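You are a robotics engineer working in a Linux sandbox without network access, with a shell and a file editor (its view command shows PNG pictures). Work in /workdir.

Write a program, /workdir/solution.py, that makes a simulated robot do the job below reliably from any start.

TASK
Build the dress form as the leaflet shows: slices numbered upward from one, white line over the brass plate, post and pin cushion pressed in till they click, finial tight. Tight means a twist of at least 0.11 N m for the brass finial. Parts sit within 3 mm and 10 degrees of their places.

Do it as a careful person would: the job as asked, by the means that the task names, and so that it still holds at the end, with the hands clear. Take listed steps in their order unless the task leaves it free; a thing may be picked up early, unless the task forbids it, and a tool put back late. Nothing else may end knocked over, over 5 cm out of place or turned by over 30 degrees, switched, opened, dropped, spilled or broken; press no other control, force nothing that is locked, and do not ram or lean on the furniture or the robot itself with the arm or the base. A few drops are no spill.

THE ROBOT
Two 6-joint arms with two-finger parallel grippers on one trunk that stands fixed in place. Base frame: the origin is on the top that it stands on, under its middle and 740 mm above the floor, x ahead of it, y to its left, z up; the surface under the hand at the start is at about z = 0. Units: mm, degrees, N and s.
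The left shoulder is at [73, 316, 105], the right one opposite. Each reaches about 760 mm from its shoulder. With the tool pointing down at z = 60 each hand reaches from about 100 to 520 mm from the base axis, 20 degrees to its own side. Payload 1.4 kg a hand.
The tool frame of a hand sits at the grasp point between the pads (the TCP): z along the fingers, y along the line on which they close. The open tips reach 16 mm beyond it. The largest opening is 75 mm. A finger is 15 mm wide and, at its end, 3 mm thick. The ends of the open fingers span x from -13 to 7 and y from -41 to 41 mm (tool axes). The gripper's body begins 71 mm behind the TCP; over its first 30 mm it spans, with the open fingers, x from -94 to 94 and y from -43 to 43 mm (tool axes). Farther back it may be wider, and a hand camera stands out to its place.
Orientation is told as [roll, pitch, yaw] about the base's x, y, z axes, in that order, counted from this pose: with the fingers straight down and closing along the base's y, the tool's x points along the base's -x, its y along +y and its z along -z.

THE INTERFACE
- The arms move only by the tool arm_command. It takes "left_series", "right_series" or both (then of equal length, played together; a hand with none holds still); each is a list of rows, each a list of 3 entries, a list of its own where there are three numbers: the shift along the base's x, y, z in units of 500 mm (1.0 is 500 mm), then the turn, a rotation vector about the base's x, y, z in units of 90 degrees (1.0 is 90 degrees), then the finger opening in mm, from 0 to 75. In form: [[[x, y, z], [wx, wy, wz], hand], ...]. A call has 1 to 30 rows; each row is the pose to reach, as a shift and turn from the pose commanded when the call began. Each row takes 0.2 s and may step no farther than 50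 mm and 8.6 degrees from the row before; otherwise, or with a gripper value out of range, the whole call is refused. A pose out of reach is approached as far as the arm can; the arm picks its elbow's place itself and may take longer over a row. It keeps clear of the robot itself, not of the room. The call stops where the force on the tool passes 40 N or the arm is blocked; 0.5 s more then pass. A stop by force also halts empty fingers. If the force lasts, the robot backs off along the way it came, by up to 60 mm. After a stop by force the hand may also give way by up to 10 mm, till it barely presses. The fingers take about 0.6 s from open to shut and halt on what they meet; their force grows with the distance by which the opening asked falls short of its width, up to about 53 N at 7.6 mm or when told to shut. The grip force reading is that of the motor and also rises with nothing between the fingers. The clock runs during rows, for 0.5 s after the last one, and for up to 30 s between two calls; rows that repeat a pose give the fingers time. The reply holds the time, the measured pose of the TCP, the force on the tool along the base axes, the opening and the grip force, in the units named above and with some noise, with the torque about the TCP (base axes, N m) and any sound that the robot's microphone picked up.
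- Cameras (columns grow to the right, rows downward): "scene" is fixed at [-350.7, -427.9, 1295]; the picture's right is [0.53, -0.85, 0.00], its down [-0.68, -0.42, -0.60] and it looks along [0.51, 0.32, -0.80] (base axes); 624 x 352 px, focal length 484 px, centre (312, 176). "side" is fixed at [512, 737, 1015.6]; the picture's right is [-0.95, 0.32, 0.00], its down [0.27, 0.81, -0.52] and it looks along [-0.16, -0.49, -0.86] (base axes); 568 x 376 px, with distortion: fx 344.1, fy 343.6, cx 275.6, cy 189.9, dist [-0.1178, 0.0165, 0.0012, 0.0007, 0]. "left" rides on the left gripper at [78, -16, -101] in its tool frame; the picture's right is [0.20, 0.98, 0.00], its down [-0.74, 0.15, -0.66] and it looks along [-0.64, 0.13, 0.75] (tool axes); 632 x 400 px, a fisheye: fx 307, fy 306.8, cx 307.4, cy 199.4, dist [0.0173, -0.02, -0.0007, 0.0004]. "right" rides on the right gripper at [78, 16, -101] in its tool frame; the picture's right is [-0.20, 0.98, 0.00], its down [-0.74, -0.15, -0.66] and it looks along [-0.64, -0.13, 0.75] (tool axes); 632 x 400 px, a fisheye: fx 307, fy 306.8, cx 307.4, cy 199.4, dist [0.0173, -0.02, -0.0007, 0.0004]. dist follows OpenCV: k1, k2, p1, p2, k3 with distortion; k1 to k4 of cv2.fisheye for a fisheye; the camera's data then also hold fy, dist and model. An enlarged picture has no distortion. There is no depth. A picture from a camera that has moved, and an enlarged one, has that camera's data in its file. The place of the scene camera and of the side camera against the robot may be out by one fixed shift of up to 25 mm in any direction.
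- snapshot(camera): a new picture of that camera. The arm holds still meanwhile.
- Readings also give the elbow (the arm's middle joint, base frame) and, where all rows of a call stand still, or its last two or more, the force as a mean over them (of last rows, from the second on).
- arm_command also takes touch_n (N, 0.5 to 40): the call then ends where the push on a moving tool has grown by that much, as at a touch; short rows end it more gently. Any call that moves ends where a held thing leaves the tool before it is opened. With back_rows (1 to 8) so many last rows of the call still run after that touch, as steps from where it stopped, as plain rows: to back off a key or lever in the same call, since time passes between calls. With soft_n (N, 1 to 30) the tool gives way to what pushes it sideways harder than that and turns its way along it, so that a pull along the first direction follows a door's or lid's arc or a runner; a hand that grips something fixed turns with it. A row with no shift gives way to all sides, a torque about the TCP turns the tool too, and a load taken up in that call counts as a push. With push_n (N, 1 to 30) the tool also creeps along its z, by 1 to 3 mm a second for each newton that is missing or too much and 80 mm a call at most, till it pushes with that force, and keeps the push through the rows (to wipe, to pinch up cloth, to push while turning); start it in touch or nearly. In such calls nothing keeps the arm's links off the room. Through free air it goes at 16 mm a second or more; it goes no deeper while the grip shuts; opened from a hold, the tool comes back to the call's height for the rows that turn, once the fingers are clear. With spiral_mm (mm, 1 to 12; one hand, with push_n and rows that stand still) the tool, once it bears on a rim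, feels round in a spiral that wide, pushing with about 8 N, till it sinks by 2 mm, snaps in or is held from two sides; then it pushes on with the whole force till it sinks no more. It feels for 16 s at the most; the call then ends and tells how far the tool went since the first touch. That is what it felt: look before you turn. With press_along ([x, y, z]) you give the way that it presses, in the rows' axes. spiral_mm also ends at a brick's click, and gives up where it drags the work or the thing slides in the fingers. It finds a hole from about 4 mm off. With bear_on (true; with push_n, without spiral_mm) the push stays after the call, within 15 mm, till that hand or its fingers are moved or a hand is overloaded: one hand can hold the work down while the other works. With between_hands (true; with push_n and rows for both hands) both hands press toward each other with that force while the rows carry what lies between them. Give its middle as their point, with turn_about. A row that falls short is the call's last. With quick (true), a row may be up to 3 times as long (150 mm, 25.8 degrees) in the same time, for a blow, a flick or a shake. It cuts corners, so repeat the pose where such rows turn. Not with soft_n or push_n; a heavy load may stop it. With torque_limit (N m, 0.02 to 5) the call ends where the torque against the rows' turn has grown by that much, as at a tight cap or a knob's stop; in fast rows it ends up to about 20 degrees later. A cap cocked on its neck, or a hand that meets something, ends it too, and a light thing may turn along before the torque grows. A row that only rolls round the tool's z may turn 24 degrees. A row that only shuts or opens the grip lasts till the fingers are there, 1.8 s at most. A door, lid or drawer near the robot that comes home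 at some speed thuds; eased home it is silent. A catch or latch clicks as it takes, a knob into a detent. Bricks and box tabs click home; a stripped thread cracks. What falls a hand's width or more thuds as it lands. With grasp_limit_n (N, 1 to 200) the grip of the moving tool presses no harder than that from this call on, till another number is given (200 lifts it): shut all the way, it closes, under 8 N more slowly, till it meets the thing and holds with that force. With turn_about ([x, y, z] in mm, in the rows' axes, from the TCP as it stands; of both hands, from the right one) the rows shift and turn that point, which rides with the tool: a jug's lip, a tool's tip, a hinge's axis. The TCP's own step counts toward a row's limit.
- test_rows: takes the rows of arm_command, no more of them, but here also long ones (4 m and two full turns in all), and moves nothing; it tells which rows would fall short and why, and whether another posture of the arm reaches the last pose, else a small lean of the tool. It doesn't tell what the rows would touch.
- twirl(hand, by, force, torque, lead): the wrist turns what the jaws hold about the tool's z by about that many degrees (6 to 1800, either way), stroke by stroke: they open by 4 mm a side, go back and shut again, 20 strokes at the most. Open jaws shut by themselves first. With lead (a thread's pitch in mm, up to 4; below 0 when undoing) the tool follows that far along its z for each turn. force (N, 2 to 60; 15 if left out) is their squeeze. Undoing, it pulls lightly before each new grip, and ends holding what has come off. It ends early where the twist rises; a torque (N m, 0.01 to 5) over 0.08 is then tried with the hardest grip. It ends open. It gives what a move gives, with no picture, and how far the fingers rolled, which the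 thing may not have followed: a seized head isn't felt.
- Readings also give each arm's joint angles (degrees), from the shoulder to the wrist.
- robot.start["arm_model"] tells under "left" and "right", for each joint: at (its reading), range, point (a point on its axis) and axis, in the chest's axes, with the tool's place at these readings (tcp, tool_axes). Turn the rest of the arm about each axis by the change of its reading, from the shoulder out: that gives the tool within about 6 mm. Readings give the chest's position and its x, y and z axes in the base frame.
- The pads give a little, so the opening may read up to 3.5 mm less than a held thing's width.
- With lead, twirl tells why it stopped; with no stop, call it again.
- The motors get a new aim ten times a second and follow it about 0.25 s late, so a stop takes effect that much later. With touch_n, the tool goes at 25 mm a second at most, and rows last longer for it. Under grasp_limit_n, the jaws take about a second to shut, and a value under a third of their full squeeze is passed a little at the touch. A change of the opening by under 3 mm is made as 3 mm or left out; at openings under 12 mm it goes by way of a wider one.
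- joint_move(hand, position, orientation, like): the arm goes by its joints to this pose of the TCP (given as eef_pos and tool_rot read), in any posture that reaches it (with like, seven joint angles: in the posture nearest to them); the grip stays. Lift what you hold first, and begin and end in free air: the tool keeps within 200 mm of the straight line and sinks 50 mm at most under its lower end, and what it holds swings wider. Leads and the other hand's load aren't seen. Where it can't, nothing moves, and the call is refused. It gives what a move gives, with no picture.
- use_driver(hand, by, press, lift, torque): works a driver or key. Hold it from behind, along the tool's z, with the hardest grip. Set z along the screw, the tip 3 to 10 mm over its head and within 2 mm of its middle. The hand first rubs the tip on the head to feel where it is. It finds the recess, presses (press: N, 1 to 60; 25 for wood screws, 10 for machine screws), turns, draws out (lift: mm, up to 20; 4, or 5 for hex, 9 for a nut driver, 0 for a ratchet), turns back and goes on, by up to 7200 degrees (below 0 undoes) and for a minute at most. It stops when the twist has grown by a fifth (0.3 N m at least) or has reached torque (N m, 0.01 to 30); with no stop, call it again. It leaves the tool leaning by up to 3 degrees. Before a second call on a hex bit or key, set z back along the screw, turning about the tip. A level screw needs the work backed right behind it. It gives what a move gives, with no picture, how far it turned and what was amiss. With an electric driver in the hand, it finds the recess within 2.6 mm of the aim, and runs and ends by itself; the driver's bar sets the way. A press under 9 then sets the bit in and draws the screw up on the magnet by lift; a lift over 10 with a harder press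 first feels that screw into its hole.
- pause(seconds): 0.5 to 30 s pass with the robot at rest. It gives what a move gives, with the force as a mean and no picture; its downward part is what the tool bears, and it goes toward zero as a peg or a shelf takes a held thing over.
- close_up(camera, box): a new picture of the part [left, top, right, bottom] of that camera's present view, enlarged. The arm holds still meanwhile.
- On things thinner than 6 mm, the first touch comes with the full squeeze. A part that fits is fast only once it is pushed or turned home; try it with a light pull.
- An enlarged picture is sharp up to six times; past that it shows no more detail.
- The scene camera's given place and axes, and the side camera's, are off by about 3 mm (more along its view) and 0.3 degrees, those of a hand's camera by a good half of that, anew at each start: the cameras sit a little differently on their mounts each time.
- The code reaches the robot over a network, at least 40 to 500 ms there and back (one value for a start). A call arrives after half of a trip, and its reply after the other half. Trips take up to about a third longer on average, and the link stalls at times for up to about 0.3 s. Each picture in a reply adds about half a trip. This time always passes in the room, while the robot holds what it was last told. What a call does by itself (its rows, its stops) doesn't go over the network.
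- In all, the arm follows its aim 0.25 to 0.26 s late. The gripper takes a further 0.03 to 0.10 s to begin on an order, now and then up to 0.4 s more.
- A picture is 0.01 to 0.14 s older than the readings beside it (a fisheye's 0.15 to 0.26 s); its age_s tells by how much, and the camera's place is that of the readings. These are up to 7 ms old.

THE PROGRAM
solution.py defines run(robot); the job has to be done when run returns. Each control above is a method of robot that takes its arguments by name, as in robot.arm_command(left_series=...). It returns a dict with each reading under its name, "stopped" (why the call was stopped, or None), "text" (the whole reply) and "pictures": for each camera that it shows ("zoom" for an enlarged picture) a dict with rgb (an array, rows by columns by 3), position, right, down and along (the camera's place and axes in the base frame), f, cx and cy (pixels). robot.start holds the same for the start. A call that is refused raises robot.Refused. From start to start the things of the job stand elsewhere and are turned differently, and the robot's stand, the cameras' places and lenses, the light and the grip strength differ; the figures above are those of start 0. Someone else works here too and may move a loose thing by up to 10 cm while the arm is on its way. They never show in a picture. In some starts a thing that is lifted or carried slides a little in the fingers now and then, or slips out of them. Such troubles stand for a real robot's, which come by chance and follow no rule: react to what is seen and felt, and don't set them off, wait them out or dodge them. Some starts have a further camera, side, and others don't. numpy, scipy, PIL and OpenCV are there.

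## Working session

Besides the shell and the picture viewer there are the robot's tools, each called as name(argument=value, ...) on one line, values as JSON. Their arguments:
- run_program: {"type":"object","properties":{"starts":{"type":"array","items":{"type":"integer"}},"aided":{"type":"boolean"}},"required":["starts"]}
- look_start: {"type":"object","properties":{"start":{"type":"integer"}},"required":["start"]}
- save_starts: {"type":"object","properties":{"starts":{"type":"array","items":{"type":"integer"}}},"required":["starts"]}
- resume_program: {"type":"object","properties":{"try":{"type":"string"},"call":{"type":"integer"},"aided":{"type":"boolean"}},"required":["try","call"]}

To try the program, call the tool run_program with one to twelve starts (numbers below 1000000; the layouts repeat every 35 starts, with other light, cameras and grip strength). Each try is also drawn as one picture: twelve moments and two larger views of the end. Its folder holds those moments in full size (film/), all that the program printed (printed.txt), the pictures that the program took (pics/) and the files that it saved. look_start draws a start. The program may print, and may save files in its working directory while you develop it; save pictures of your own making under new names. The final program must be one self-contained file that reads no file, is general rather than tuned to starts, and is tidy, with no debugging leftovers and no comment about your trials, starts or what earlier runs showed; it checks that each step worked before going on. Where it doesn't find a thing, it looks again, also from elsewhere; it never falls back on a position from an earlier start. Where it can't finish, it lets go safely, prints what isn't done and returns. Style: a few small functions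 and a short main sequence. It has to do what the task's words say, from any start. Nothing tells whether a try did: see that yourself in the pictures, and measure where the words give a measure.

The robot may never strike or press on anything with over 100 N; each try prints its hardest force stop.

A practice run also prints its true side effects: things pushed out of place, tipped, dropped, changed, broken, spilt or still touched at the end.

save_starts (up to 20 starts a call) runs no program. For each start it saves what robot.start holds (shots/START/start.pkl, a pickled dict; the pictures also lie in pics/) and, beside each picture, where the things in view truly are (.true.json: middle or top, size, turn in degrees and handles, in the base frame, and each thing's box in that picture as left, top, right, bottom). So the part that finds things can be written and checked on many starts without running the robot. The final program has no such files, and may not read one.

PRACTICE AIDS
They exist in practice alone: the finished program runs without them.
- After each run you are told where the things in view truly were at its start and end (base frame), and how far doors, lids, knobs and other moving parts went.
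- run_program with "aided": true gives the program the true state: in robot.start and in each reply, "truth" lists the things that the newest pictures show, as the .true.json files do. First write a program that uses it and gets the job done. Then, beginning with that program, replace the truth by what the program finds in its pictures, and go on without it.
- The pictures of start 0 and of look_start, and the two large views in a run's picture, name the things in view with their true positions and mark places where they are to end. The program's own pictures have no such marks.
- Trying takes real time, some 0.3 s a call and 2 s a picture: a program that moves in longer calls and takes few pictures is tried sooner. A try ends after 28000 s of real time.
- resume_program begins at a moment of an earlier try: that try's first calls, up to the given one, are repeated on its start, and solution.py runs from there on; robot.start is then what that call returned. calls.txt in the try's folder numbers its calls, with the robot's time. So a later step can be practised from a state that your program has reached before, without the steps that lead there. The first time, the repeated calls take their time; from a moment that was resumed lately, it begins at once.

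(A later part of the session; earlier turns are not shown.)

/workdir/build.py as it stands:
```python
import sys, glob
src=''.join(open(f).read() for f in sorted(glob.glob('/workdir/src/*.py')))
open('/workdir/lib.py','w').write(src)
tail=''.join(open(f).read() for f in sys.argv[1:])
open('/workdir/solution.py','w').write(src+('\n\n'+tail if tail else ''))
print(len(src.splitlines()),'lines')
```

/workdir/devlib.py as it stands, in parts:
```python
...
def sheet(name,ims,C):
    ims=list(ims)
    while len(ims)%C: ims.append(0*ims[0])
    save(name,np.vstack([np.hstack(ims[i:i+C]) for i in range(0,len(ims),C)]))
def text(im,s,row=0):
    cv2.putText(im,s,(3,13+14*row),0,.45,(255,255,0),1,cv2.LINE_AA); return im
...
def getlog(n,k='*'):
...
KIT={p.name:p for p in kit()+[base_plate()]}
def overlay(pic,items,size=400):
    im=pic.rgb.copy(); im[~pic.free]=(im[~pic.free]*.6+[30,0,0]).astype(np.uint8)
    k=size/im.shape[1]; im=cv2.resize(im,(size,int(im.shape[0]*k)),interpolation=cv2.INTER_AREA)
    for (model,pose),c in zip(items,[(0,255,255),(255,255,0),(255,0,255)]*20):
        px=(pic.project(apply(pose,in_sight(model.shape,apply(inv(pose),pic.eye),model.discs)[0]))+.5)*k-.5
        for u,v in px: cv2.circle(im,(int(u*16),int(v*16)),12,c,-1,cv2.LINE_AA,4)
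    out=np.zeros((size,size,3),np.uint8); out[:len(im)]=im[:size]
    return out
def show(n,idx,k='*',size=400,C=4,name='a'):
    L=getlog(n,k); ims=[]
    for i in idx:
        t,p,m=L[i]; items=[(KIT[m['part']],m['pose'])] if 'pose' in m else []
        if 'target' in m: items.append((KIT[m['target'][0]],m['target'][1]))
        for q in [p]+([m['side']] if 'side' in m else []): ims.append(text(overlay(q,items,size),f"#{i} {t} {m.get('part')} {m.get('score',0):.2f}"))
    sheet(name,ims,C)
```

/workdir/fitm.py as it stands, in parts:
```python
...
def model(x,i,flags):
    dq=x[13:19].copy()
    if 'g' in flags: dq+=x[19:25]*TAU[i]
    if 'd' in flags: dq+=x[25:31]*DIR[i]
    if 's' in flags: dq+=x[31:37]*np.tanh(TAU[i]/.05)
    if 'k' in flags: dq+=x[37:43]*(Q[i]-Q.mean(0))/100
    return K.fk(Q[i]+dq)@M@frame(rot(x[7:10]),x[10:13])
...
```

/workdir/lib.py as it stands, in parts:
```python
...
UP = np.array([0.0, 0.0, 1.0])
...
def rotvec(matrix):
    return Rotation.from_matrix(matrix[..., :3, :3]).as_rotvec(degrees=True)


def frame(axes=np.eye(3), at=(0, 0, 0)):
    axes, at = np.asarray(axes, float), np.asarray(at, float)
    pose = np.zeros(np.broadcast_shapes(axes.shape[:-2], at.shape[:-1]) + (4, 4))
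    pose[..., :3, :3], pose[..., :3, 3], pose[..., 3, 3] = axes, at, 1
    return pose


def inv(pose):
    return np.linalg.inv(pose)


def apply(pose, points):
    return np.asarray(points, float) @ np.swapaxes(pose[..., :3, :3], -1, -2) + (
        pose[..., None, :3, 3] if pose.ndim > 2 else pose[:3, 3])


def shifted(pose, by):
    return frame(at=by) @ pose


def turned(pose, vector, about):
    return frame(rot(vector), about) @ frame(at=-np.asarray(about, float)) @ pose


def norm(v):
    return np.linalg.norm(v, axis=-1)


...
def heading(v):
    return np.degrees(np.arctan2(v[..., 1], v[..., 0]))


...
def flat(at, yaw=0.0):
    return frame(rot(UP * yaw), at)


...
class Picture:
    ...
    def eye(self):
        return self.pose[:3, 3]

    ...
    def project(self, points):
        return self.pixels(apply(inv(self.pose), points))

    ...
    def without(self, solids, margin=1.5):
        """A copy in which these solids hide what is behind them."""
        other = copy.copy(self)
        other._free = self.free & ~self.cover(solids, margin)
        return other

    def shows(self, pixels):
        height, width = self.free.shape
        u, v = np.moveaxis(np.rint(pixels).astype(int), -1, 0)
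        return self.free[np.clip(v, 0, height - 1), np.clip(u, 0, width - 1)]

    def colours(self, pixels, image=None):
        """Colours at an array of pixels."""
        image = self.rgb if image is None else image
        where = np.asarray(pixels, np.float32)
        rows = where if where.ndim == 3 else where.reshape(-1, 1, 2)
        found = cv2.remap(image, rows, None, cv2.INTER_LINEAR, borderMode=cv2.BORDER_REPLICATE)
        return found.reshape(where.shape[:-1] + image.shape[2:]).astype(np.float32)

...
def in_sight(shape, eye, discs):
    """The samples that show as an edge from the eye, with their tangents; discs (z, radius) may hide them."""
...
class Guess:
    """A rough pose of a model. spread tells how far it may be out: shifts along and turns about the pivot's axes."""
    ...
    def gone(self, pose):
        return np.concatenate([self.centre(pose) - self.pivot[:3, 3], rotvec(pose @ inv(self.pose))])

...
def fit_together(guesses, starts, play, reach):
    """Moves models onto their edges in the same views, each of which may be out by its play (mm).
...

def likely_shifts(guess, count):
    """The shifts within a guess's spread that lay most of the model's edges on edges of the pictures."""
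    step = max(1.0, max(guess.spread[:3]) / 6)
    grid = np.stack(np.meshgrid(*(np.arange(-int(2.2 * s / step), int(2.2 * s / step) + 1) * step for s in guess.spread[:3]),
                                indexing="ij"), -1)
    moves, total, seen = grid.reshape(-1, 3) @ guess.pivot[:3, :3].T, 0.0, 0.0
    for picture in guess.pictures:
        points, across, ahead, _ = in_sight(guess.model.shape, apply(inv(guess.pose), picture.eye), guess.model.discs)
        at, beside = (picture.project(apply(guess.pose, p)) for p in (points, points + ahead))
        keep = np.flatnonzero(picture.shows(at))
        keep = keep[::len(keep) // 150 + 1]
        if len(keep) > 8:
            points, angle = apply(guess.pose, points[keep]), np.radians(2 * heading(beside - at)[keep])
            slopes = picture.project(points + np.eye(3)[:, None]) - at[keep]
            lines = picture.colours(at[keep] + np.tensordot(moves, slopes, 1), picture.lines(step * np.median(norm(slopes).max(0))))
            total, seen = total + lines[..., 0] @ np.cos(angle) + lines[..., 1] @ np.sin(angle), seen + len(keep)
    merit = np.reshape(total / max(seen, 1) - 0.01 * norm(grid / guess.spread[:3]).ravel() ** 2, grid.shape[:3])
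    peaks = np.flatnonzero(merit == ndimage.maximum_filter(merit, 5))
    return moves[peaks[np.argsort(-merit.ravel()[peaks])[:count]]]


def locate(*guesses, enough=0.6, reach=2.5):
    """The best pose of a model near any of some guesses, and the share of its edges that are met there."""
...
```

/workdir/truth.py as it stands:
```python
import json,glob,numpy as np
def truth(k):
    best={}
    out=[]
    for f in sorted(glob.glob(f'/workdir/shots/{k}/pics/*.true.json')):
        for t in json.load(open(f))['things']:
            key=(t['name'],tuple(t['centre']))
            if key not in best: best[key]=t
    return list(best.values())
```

```bash
cd /workdir && export OMP_NUM_THREADS=1 OPENBLAS_NUM_THREADS=1 && grep -v -E "^(sink|at |put)" runs/016_start0/trace.txt | sed -E 's/ t=[0-9.]+ \[[^]]*\] F/ F/' | cut -c1-170 | grep -v -E "^#[0-9]+ (held|look).*score 0.[6-9]" | head -120
```

```text
restored /workdir/runs/015_start0/ckpt_548.pkl end
== checkpoint call 549 t=701.1 cpu=1 before slice 4
fetch left F[-0.2  0.  -0.9] gap 66.4 part=slice 4 cost=[0.5 0.2] tilt=40.0
gripped left F[-0.1 -0.6 -0.2] gap 48.6 want=51.0
#3 align slice 4 score 0.71 at [335.5 135.9 269.9] lean 3 moved [-0.   0.  -1.3] [-2.4  2.1  0.1] | post [336.2 136.3   5.6] 0.58
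error left F[1.6 0.4 1.7] gap 47.7 error=[ 0.7 -0.2  1.2] turn=[ 0.4 -3.1 -0. ]
#4 align slice 4 score 0.41 at [335.9 135.4 270.7] lean 1 moved [ 0.5 -0.9  2.7] [0.1 0.5 0.2] | post [336.4 135.8   5.9] 0.54
error left F[ 0.1  1.3 -0.6] gap 47.7 error=[ 0.6 -0.1  1.8] turn=[-0.5 -0.2  0.2]
#5 align slice 4 score 0.42 at [335.7 135.7 268.5] lean 0 moved [-0.1  0.  -0. ] [-0.1  0.2  0.1] | post [336.3 136.2   5.3] 0.52
error left F[-0.2  0.7  0.4] gap 47.4 error=[ 0.8 -0.   0.2] turn=[-0.  -0.2  0.1]
down left F[ 0.7 -0.8  1.4] gap 47.4 depth=100.5 want=102.0 off=[-0.2 -0.7] stopped=None
#6 seat slice 4 score 0.74 at [335.5 136.2 108.4] lean 0 moved [-0.8 -0.1  2.1] [-0.2  0.2 -1.2]
#7 seat slice 4 score 0.75 at [335.4 137.4 111.6] lean 1 moved [-0.9  1.2  5.3] [ 0.4  0.5 -1.2]
== checkpoint call 606 t=764.1 cpu=7 before slice 5
restage left F[-0.2 -0.5 -0.9] gap 62.4 part=slice 5 to=[344. 348.   8.] cost=7.1
gripped left F[-1.6 -0.1  0.4] gap 43.2 want=45.0
fetch left F[-1.6 -0.8 -1. ] gap 57.3 part=slice 5 cost=[0.5 0.2] tilt=40.0
gripped left F[ 0.8 -0.5  0.3] gap 43.0 want=45.0
#15 align slice 5 score 0.88 at [335.8 136.5 267.9] lean 0 moved [-0.2 -0.  -0.2] [ 0.  -0.1  0. ] | post [335.4 136.1   6.4] 0.66
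error left F[ 1.3 -0.3  0.1] gap 43.0 error=[-0.5 -0.  -1.4] turn=[ 0.1  0.2 -0.1]
#16 align slice 5 score 0.64 at [335.6 137.2 268.1] lean 0 moved [-0.2  0.4 -0.9] [-0.1  0.2 -0.1] | post [336.5 135.7   5.9] 0.53
error left F[ 1.  -0.5  1.8] gap 43.0 error=[-0.5 -1.7 -0.8] turn=[-0.2 -0.2  0.4]
#17 align slice 5 score 0.85 at [336.9 135.7 269.2] lean 0 moved [0.2 0.  0.7] [ 0.2 -0.1  0. ] | post [336.  137.    6.3] 0.65
error left F[ 0.  -0.7 -0.2] gap 43.0 error=[ 0.3  1.5 -0.1] turn=[-0.1  0.2 -0.2]
#18 align slice 5 score 0.65 at [335.8 136.3 269.1] lean 0 moved [ 0.4 -0.7 -0.2] [-0.2 -0.2  0.1] | post [334.9 136.7   6.6] 0.55
error left F[ 0.3 -0.9 -0.6] gap 43.0 error=[-0.4  0.9 -0.6] turn=[ 0.2 -0.  -0. ]
down left F[1.  0.8 1.9] gap 43.0 depth=103.7 want=104.0 off=[ 0.8 -1.4] stopped=None
#19 seat slice 5 score 0.78 at [335.  136.2 122.1] lean 0 moved [ 0.1 -0.4  1.5] [-0.1  0.5  0. ]
#20 seat slice 5 score 0.76 at [335.7 136.9 124.8] lean 1 moved [0.8 0.2 4.2] [ 0.3  0.6 -0.1]
== checkpoint call 691 t=863.8 cpu=19 before slice 6
restage right F[-0.7 -0.2  0.1] gap 75.0 part=slice 6 to=[264. -20.   8.] cost=2.8
gripped right F[-0.4 -0.1  0.6] gap 40.0 want=41.0
fetch left F[ 1.1 -0.9  0.8] gap 57.1 part=slice 6 cost=[0.5 0.2] tilt=40.0
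gripped left F[ 0.6 -1.2  0. ] gap 40.2 want=41.0
#28 align slice 6 score 0.34 at [336.1 136.9 272.7] lean 1 moved [ 0.5 -0.2  3.3] [ 0.6  0.3 -0. ] | post [335.2 135.7   6.3] 0.60
error left F[ 0.3 -0.3 -0.8] gap 40.2 error=[-1.4 -0.2  3.3] turn=[-0.6  0.3 -0. ]
#29 align slice 6 score 0.64 at [335.2 135.3 267.6] lean 1 moved [-0.3 -0.3 -3.2] [-0.5 -0.1  0.1] | post [335.4 135.4   6.4] 0.57
error left F[0.9 0.1 0. ] gap 40.2 error=[ 0.2 -0.  -1.8] turn=[ 0.6 -0.1 -0.1]
#30 align slice 6 score 0.85 at [335.5 135.5 269.6] lean 0 moved [-0.   0.2  0.1] [ 0.   0.2 -0.2] | post [335.9 136.9   6.4] 0.66
error left F[ 0.1 -1.1 -0.5] gap 40.2 error=[1.3 0.7 0.2] turn=[-0.2 -0.1 -0.1]
#31 align slice 6 score 0.82 at [336.  137.  268.8] lean 0 moved [-0.1 -0.1  0. ] [0.1 0.2 0.1] | post [335.8 136.4   6.6] 0.67
error left F[-0.2  0.9 -1. ] gap 40.0 error=[-0.6 -0.2 -0.8] turn=[-0.4 -0.2  0.2]
down left F[ 0.7 -0.5  0. ] gap 39.8 depth=102.7 want=103.0 off=[ 0.1 -0.2] stopped=None
#32 seat slice 6 score 0.81 at [334.6 135.8 136. ] lean 0 moved [-1.2 -0.6  2.5] [-0.1  0.3  0. ]
#33 seat slice 6 score 0.73 at [335.3 137.3 137.6] lean 1 moved [-0.5  0.9  4. ] [ 0.2  0.5 -0.5]
== checkpoint call 780 t=984.6 cpu=32 before slice 7
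restage left F[-0.7  1.  -2. ] gap 53.0 part=slice 7 to=[168.  12.   0.] cost=2.7
gripped left F[ 0.7  0.3 -0.2] gap 64.3 want=66.0
fetch left F[-1.8 -0.7 -0.8] gap 75.0 part=slice 7 cost=[0.5 0.2] tilt=40.0
gripped left F[0.2 0.  1.5] gap 45.0 want=46.0
#41 align slice 7 score 0.66 at [335.5 137.  269.2] lean 0 moved [0.  0.5 0. ] [0.2 0.  0. ] | post [335.9 136.4   6.2] 0.64
error left F[-1.2  0.6 -1.7] gap 45.0 error=[-0.2 -0.7 -0. ] turn=[-0.3  0.1  0.2]
down left F[1.1 0.  0.8] gap 45.0 depth=100.5 want=102.0 off=[-0.8 -0.5] stopped=None
#42 seat slice 7 score 0.79 at [335.3 136.7 147.4] lean 1 moved [-0.6  0.2  1.2] [-0.2  0.6  0.1]
#43 seat slice 7 score 0.78 at [335.9 137.2 150.7] lean 1 moved [0.1 0.8 4.5] [ 0.3  0.6 -0.2]
== checkpoint call 846 t=1081.6 cpu=43 before slice 8
restage left F[-0.6 -1.2 -0.3] gap 57.9 part=slice 8 to=[360. 460.   8.] cost=3.2
gripped left F[ 0.1 -0.6  1.3] gap 52.6 want=54.0
fetch left F[-0.3  0.7 -0.5] gap 65.6 part=slice 8 cost=[0.5 0.2] tilt=40.0
gripped left F[-1.   0.6  0.7] gap 53.0 want=54.0
#51 align slice 8 score 0.73 at [336.  136.2 270.3] lean 0 moved [0.2 0.1 0.5] [ 0.1  0.  -0. ] | post [336.7 136.5   6.3] 0.59
error left F[ 1.  -0.2  1.2] gap 53.0 error=[ 0.7 -0.2  1. ] turn=[ 0.2  0.1 -0.1]
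#52 align slice 8 score 0.68 at [337.  136.6 269.3] lean 0 moved [ 0.1 -0.1 -0.2] [-0.  -0.   0.1] | post [336.7 136.6   6.2] 0.62
error left F[-0.5 -0.4 -1.1] gap 53.0 error=[-0.2  0.1  0.1] turn=[0.  0.1 0.1]
down left F[ 1.1 -0.2  0.9] gap 53.0 depth=102.7 want=104.0 off=[-0.3 -0.5] stopped=None
#53 seat slice 8 score 0.82 at [335.8 136.  160.2] lean 1 moved [-1.  -0.6  1. ] [-0.5  0.5 -0.1]
#54 seat slice 8 score 0.86 at [336.3 137.  163.6] lean 1 moved [-0.5  0.4  4.5] [0.4 0.7 0.1]
== checkpoint call 919 t=1177.6 cpu=54 before slice 9
fetch left F[-0.6 -0.1 -0.9] gap 65.9 part=slice 9 cost=[0.5 0.2] tilt=40.0
gripped left F[-0.3  1.1  0.5] gap 53.4 want=55.0
#58 align slice 9 score 0.75 at [336.8 136.5 268. ] lean 0 moved [ 0.1 -0.3 -0.2] [ 0.  -0.1  0.1] | post [336.2 136.5   6.1] 0.59
error left F[-0.7  0.  -1.1] gap 53.1 error=[-0.5  0.4 -1. ] turn=[ 0.  -0.   0.2]
#59 align slice 9 score 0.74 at [336.4 136.6 269. ] lean 0 moved [ 0.1 -0.1  0.2] [0. 0. 0.] | post [336.  136.3   6.1] 0.62
error left F[-0.1 -0.5 -1.3] gap 53.1 error=[-0.4  0.1 -0.2] turn=[ 0.1 -0.   0.2]
down left F[ 0.9 -0.4  0.2] gap 53.1 depth=89.8 want=91.0 off=[-0.1 -0.5] stopped=None
#60 seat slice 9 score 0.90 at [334.9 135.9 173. ] lean 1 moved [-1.1 -0.4  0.9] [-0.4  0.7 -0.7]
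#61 seat slice 9 score 0.85 at [335.8 136.8 176.3] lean 1 moved [-0.2  0.4  4.2] [ 0.4  0.6 -0.4]
== checkpoint call 966 t=1238.2 cpu=60 before slice 10
restage left F[-0.8  0.5 -0.3] gap 67.0 part=slice 10 to=[152. -20.   0.] cost=4.0
gripped left F[-1.4  0.4  6.3] gap 49.9 want=53.0
#63 held slice 10 score 0.20 at [138.6 183.4  55.8] lean 1 moved [-0.7 -0.2 -1.5] [ 0.   0.4 -0.1]
```

```bash
cd /workdir && export OMP_NUM_THREADS=1 OPENBLAS_NUM_THREADS=1 && tail -5 runs/016_start0/trace.txt | cut -c1-200; python3 -c "
from devlib import *
show(16,[62,63,4,28],size=440,C=3)
"
```

```text
restage left t=1236.8 [314.1 151.3 245.2] F[-0.8  0.5 -0.3] gap 67.0 part=slice 10 to=[152. -20.   0.] cost=4.0
#62 look slice 10 score 0.87 at [148.9 182.9   1.4] lean 1 moved [-1.1 -1.1  1.4] [ 0.   0.7 -0.9]
at left t=1257.2 [147.5 186.8  18.1] F[-1.4 -0.3  0.9] gap 64.2 off=[0.7 0.5 1.2]
gripped left t=1259.0 [148.5 186.4  20.7] F[-1.4  0.4  6.3] gap 49.9 want=53.0
#63 held slice 10 score 0.20 at [138.6 183.4  55.8] lean 1 moved [-0.7 -0.2 -1.5] [ 0.   0.4 -0.1]
```

View /workdir/v/a.png

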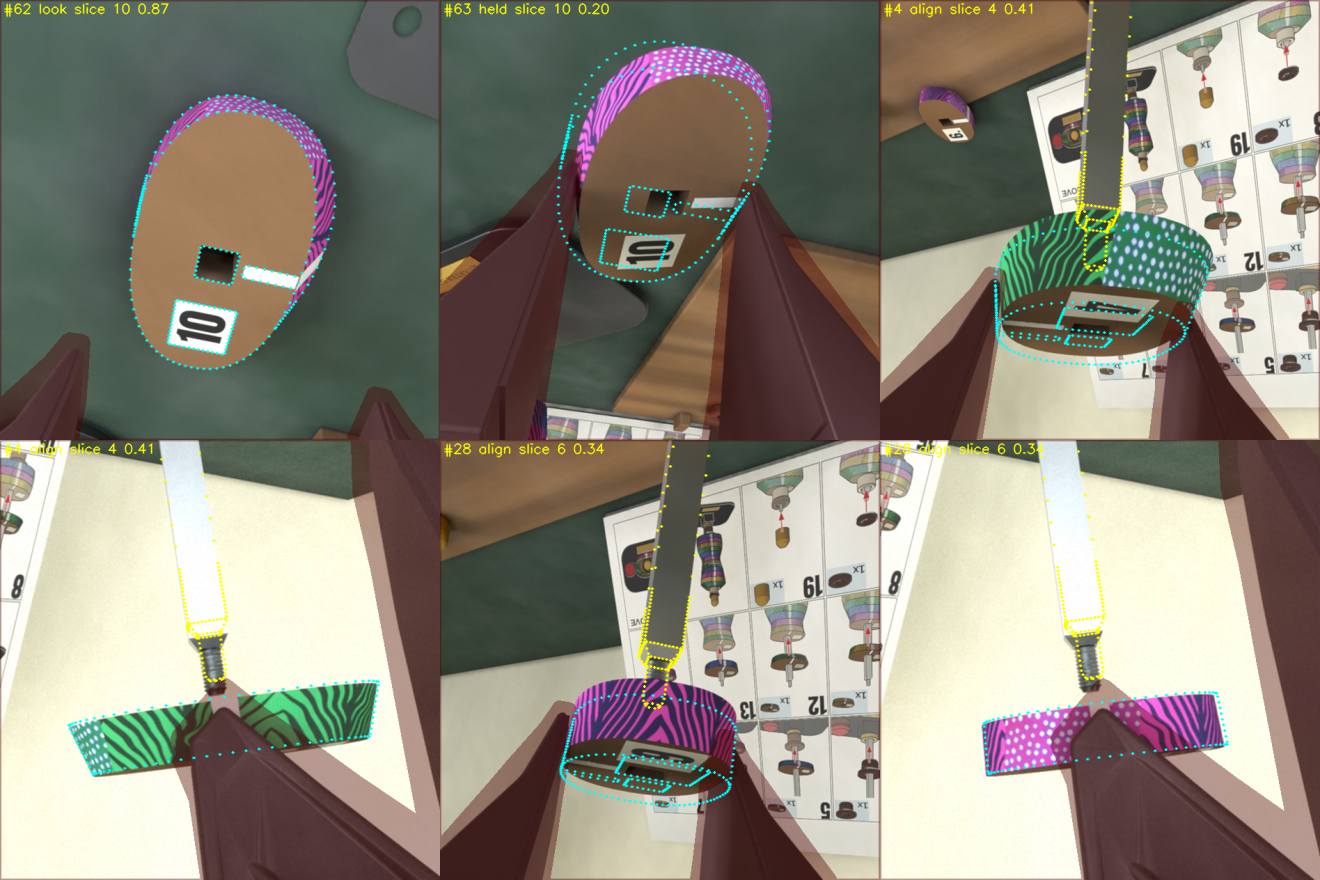

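```bash
cd /workdir && export OMP_NUM_THREADS=1 OPENBLAS_NUM_THREADS=1 && cat > /tmp/d2.py <<'E'
import sys,time; sys.path.insert(0,'/workdir')
from devlib import *
L=getlog(16)
t,p,m=L[63]; part=KIT[m['part']]; hand=p.pose@inv(p.mount); held=inv(hand)@m['was']
turns=sorted(itertools.product((0,10,-10),(0,10,-10,20,-20),(0,10,-10)),key=lambda t:norm(np.array(t)*[1,.7,1]))
t0=time.time(); res=[]
for tu in turns:
    g=Guess(part,hand@turned(held,tu,UP*10),[p],(3,1.5,3,4,4,4),hand@frame(at=UP*10))
    pose,sc=locate(g); res.append((sc,tu,rotvec(inv(hand)@pose@inv(held)),(inv(hand)@pose-held)[:3,3],pose))
print(time.time()-t0)
for r in sorted(res,key=lambda r:-r[0])[:8]: print(r[:4])
print(sum(r[0]>.6 for r in res),len(res), rotvec(inv(m['was'])@max(res,key=lambda r:r[0])[4]))
ims=[overlay(p,[(part,max(res,key=lambda r:r[0])[4])],440)]
post=KIT['post']
for i,(t,p,m) in enumerate(L):
    if t!='align': continue
    part=KIT[m['part']]; hand=p.pose@inv(p.mount); side=m['side']
    hg=lambda pics:Guess(part,m['was'],pics,(2.5,.7,2.5,1.5,3,1.5),hand@frame(at=UP*10))
    pose,s0=locate(hg([p])); P=m['target'][1]; mid=apply(P,UP*263)
    b0=p.without([apply(pose,part.solid)],2)
    own,s1=locate(Guess(post,P,[b0],(3,3,1.5,.1,.1,.3),frame(at=mid)))
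    seen,s2=locate(Guess(post,own,[side.without([apply(pose,part.solid)],2)],(3,3,3,.1,.1,.3),frame(at=mid)))
    side=copy.copy(side); side.pose=shifted(side.pose,apply(own,UP*258)-apply(seen,UP*258))
    b1=side.without([apply(pose,part.solid)],2)
    (a,b),sc=fit_together([hg([p,side]),Guess(post,P,[b0,b1],(3,3,1.5,.1,.1,.3),frame(at=mid))],[pose,own],[.01,3],2.5)
    print(i,m['part'],f'{s0:.2f} {s1:.2f} {s2:.2f}',own[:3,3],(seen-own)[:3,3],'|',b[:3,3],np.round(sc,2),(inv(b)@a)[:3,3],'old',(inv(P)@m['pose'])[:3,3],round(m['score'],2))
    if i in (4,28): ims+= [overlay(q,[(part,a),(post,b)],440) for q in (p,side)]
sheet('a',ims,3)
E
python3 /tmp/d2.py
```

```text
1.913973093032837
(0.8354320563176239, (10, 0, 0), array([12.63,  0.03, -3.45]), array([0.43, 2.19, 2.47]))
(0.47694175660496013, (10, -10, 10), array([  8.58, -10.72,  10.35]), array([ 0.41, -0.3 ,  0.82]))
(0.45559099581003276, (0, -20, 0), array([ -1.04, -19.18,   3.75]), array([-4.67,  1.89,  1.72]))
(0.4390679664333622, (10, 0, -10), array([ 8.45,  1.4 , -6.71]), array([ 2.83,  0.69, -1.07]))
(0.4388886054342703, (10, -20, 0), array([  9.46, -19.63,   4.82]), array([-3.18,  1.38, -1.45]))
(0.4325712152638735, (10, -20, 10), array([  7.92, -21.14,  12.  ]), array([-3.66,  0.43, -0.26]))
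(0.41502572016418465, (0, -20, 10), array([  1.46, -20.95,  10.87]), array([-4.17,  0.57,  0.33]))
(0.4046286428211118, (10, -10, 0), array([10.16, -8.83, -0.36]), array([ 1.41,  1.28, -0.65]))
1 45 [ 0.03 13.09  0.07]
3 slice 4 0.87 0.75 0.59 [336.28 136.2    5.53] [0.96 0.09 3.9 ] | [335.49 136.76   6.09] [0.85 0.64] [ -0.65  -0.54 263.74] old [ -0.76   0.23 264.21] 0.71
4 slice 4 0.91 0.73 0.57 [336.36 135.74   5.88] [0.75 0.4  3.7 ] | [335.76 136.12   6.13] [0.83 0.63] [  0.29   0.3  261.67] old [ -0.64   0.13 264.83] 0.41
5 slice 4 0.94 0.77 0.59 [336.32 136.13   5.26] [0.94 0.16 4.23] | [335.92 136.43   6.1 ] [0.83 0.68] [  0.16   0.27 259.35] old [ -0.79   0.05 263.22] 0.42
15 slice 5 0.89 0.76 0.51 [335.6  135.97   6.23] [ 1.19 -0.17  3.41] | [335.24 136.24   6.45] [0.86 0.64] [  0.5    0.02 261.51] old [  0.49   0.03 261.56] 0.88
16 slice 5 0.90 0.75 0.52 [335.61 136.39   5.04] [ 1.44 -0.38  4.45] | [335.38 136.56   5.23] [0.84 0.63] [  0.7    0.21 262.85] old [  0.49   1.71 262.17] 0.64
17 slice 5 0.88 0.80 0.55 [336.13 136.84   6.16] [ 1.42 -0.17  3.35] | [335.88 137.03   6.31] [0.84 0.66] [ -0.36  -1.5  262.91] old [ -0.36  -1.51 262.93] 0.85
18 slice 5 0.89 0.77 0.48 [335.29 136.37   6.45] [ 1.73 -0.36  3.07] | [335.47 136.25   6.32] [0.85 0.63] [  0.16   0.52 262.92] old [  0.33  -0.89 262.45] 0.65
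28 slice 6 0.89 0.78 0.50 [335.29 135.62   6.3 ] [1.03 0.04 3.51] | [335.08 135.77   6.41] [0.84 0.65] [  1.05   0.28 263.2 ] old [  1.39   0.21 266.33] 0.34
29 slice 6 0.89 0.79 0.57 [335.46 135.34   6.35] [0.75 0.27 3.48] | [335.17 135.57   6.49] [0.87 0.71] [ -0.28  -0.09 261.12] old [ -0.28   0.05 261.2 ] 0.64
30 slice 6 0.90 0.73 0.59 [336.08 136.78   6.26] [ 1.03 -0.14  3.33] | [335.87 136.91   6.37] [0.86 0.66] [ -1.36  -0.65 263.19] old [ -1.36  -0.65 263.18] 0.85
31 slice 6 0.85 0.76 0.56 [335.85 136.34   6.52] [ 0.93 -0.06  3.2 ] | [335.74 136.43   6.56] [0.84 0.65] [  0.56   0.28 262.21] old [  0.56   0.25 262.2 ] 0.82
41 slice 7 0.89 0.79 0.58 [335.82 136.41   6.19] [ 1.26 -0.26  3.49] | [335.56 136.6    6.33] [0.84 0.69] [  0.18   0.18 262.84] old [  0.12   0.69 262.99] 0.66
51 slice 8 0.88 0.78 0.56 [336.71 136.47   6.27] [0.95 0.16 3.27] | [336.14 136.86   6.59] [0.84 0.66] [ -0.65  -0.36 263.68] old [ -0.74   0.26 264.  ] 0.73
52 slice 8 0.91 0.78 0.60 [336.68 136.56   6.19] [0.9  0.13 3.4 ] | [336.16 136.91   6.48] [0.88 0.68] [  0.25  -0.71 262.84] old [  0.14  -0.12 263.13] 0.68
58 slice 9 0.91 0.77 0.52 [336.25 136.38   5.99] [1.01 0.03 3.57] | [335.8  136.67   6.27] [0.88 0.67] [  0.5   -0.72 261.77] old [  0.45  -0.38 261.96] 0.75
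59 slice 9 0.93 0.76 0.56 [336.13 136.24   6.07] [0.93 0.02 3.5 ] | [335.62 136.59   6.4 ] [0.86 0.66] [  0.43  -0.53 262.58] old [  0.37  -0.11 262.83] 0.74
```

View /workdir/v/a.png

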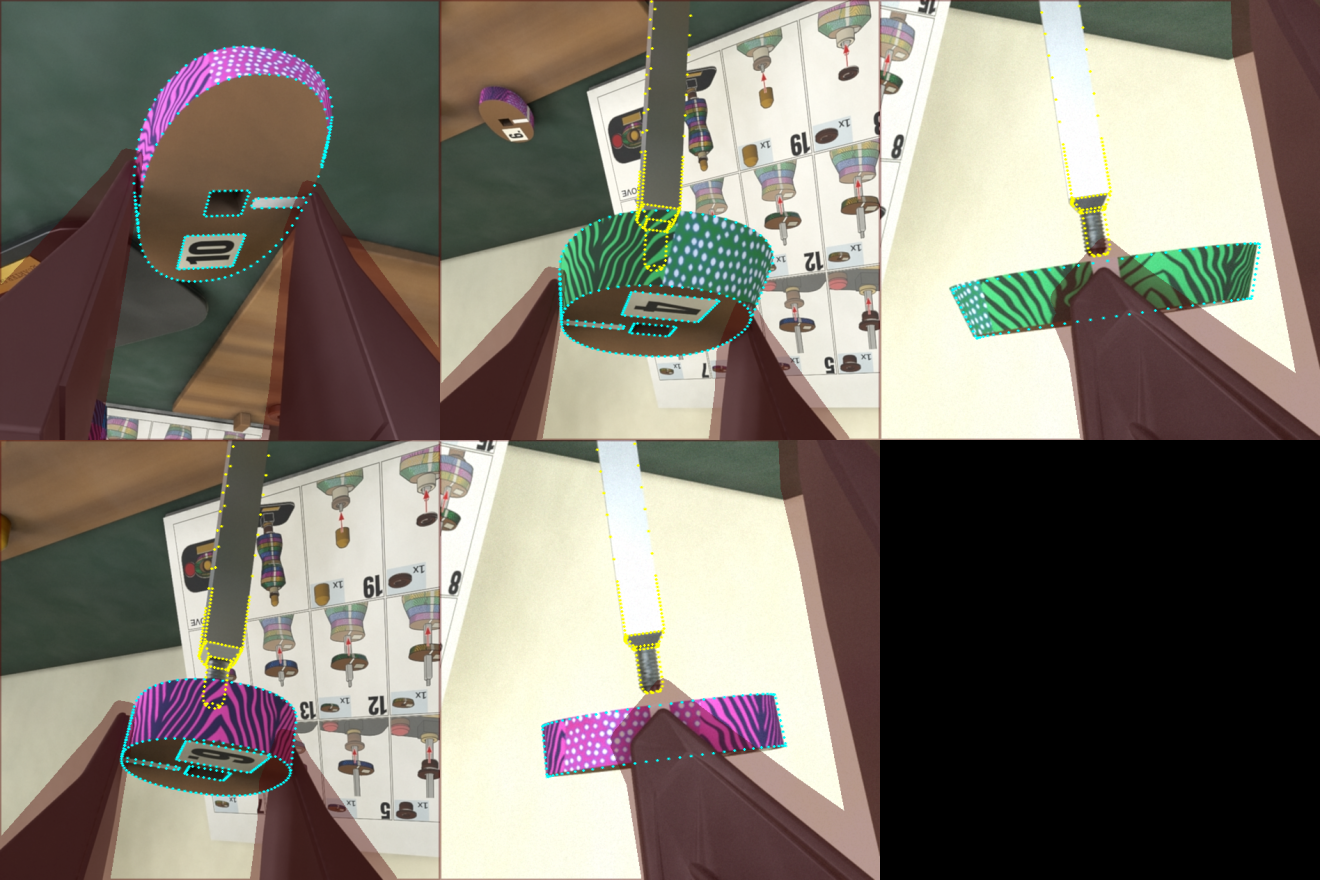

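```bash
cd /workdir && export OMP_NUM_THREADS=1 OPENBLAS_NUM_THREADS=1
python3 - <<'E'
s=open('src/e_fit.py').read()
a=s.index("def likely_shifts")
s=s[:a]+'''def likely_poses(guess, step):
    """The shifted poses within a guess's spread that lay most of its edges on edges of the pictures, with their merits."""
    counts = (2.2 * np.array(guess.spread[:3]) / step).astype(int)
    grid = (np.moveaxis(np.indices(2 * counts + 1), 0, -1) - counts) * step
    moves, total, seen = grid.reshape(-1, 3) @ guess.pivot[:3, :3].T, 0.0, 0.0
    for picture in guess.pictures:
        points, across, ahead, _ = in_sight(guess.model.shape, apply(inv(guess.pose), picture.eye), guess.model.discs)
        at, beside = (picture.project(apply(guess.pose, p)) for p in (points, points + ahead))
        keep = np.flatnonzero(picture.shows(at))
        keep = keep[::len(keep) // 150 + 1]
        if len(keep) > 8:
            points, angle = apply(guess.pose, points[keep]), np.radians(2 * heading(beside - at)[keep])
            slopes = picture.project(points + np.eye(3)[:, None]) - at[keep]
            lines = picture.colours(at[keep] + np.tensordot(moves, slopes, 1), picture.lines(step * np.median(norm(slopes).max(0))))
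            total, seen = total + lines[..., 0] @ np.cos(angle) + lines[..., 1] @ np.sin(angle), seen + len(keep)
    merit = np.reshape(total / max(seen, 1) - 0.01 * norm(grid / guess.spread[:3]).ravel() ** 2, grid.shape[:3])
    peaks = np.flatnonzero(merit == ndimage.maximum_filter(merit, 5))
    return [(merit.flat[i], guess, shifted(guess.pose, moves[i])) for i in peaks[np.argsort(-merit.flat[peaks])[:2]]]


def locate(*guesses, tries=2, step=1.0):
    """The best pose of a model near any of some guesses, and the share of its edges that are met there."""
    starts = sorted((start for guess in guesses for start in likely_poses(guess, step)), key=lambda start: -start[0])
    best, score, merit = guesses[0].pose, 0.0, -1.0
    for _, guess, start in starts[:tries]:
        play = [0.7 if len(guess.pictures) > 1 else 0.01] * len(guess.pictures)
        (pose,), (met,) = fit_together([guess], [start], play, 2.5 * step)
        doubt = 0.005 * guess.gone(pose) @ guess.firmness @ guess.gone(pose)
        if met - doubt > merit:
            best, score, merit = pose, met, met - doubt
    return best, score


def locate_widely(guess, turns, spread):
    """Like locate; where the model is not plainly there, it is also sought farther off and turned about the pivot's axes."""
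    pose, score = locate(guess)
    if score < 0.7:
        axes, centre = guess.pivot[:3, :3], guess.pivot[:3, 3]
        wide = [Guess(guess.model, turned(guess.pose, axes @ turn, centre), guess.pictures, spread, guess.pivot) for turn in turns]
        other, _ = locate(*wide, tries=8, step=STEP)
        other, met = locate(Guess(guess.model, other, guess.pictures, guess.spread, frame(axes, guess.centre(other))))
        if met > score + 0.08:
            return other, met
    return pose, score


STEP = 2.0
'''
open('src/e_fit.py','w').write(s)
E
python3 build.py; cat > /tmp/d3.py <<'E'
import sys,time; sys.path.insert(0,'/workdir')
from devlib import *
import lib
L=[x for x in getlog(16)+getlog(15) if x[0]=='held' and x[2]['score']>.6 and x[2]['part']!='post'][::2]
turns=list(itertools.product((0,10,-10),(0,10,-10,20,-20,30,-30),(0,10,-10)))
for step in (1.5,2,3):
    lib.STEP=step; rng=np.random.default_rng(0); ok=[];t0=time.time(); bad=[]
    for t,p,m in L:
        part=KIT[m['part']]; hand=p.pose@inv(p.mount); held=inv(hand)@m['pose']
        h=shifted(turned(held,rng.uniform(-1,1,3)*[14,30,12],UP*10),rng.uniform(-1,1,3)*[7,2.5,7])
        pose,sc=locate_widely(Guess(part,hand@h,[p],(2.5,.7,2.5,1.5,3,1.5),hand@frame(at=UP*10)),turns,(5,2,5,5,5,5))
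        e=norm(apply(pose,UP*5)-apply(m['pose'],UP*5)),np.degrees(norm(pose[:3,2]-m['pose'][:3,2]))
        ok.append(e[0]<1.5 and e[1]<3)
        if not ok[-1]: bad.append((m['part'],round(sc,2),round(m['score'],2),*np.round(e,1).tolist()))
    print(step,np.sum(ok),len(ok),(time.time()-t0)/len(ok),bad)
E
python3 /tmp/d3.py
```

```text
1536 lines
1.5 14 18 0.6498899062474569 [('slice 4', 0.69, 0.87, 9.3, 18.2), ('pin cushion', 0.78, 0.76, 1.9, 37.5), ('collar', 0.8, 0.66, 6.8, 4.8), ('slice 1', 0.74, 0.94, 1.9, 0.4)]
2 13 18 0.5186530219184028 [('slice 4', 0.68, 0.87, 9.2, 18.3), ('pin cushion', 0.78, 0.76, 2.0, 37.7), ('collar', 0.81, 0.66, 6.6, 4.2), ('slice 1', 0.66, 0.94, 11.7, 36.8), ('slice 3', 0.46, 0.89, 4.4, 27.5)]
3 13 18 0.3926473988427056 [('slice 4', 0.68, 0.87, 8.9, 18.6), ('pin cushion', 0.8, 0.76, 1.9, 37.5), ('collar', 0.73, 0.66, 7.0, 4.6), ('slice 1', 0.55, 0.94, 11.8, 36.7), ('slice 3', 0.65, 0.89, 10.7, 37.3)]
```

```bash
cd /workdir && export OMP_NUM_THREADS=1 OPENBLAS_NUM_THREADS=1 && cat > /tmp/d3.py <<'E'
import sys,time; sys.path.insert(0,'/workdir')
from devlib import *
import lib
L=[x for x in getlog(16)+getlog(15) if x[0]=='held' and x[2]['score']>.6 and x[2]['part']!='post'][::2]
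turns=list(itertools.product((0,10,-10),(0,10,-10,20,-20,30,-30),(0,10,-10)))
ims=[]
for step in (2,):
    lib.STEP=step; rng=np.random.default_rng(0); ok=[];t0=time.time(); bad=[]
    for t,p,m in L:
        part=KIT[m['part']]; hand=p.pose@inv(p.mount); held=inv(hand)@m['pose']
        h=shifted(turned(held,rng.uniform(-1,1,3)*[14,30,12],UP*10),rng.uniform(-1,1,3)*[7,2.5,7])
        pose,sc=locate_widely(Guess(part,hand@h,[p],(2.5,.7,2.5,1.5,3,1.5),hand@frame(at=UP*10)),turns,(5,2,5,5,5,5))
        e=norm(apply(pose,UP*5)-apply(m['pose'],UP*5)),np.degrees(norm(pose[:3,2]-m['pose'][:3,2]))
        if not (e[0]<1.5 and e[1]<3): ims+=[text(overlay(p,[(part,x)],360),f'{s:.2f}') for x,s in ((m['pose'],m['score']),(pose,sc))]
sheet('a',ims[:8],4)
E
python3 /tmp/d3.py
```

```text
(no output)
```

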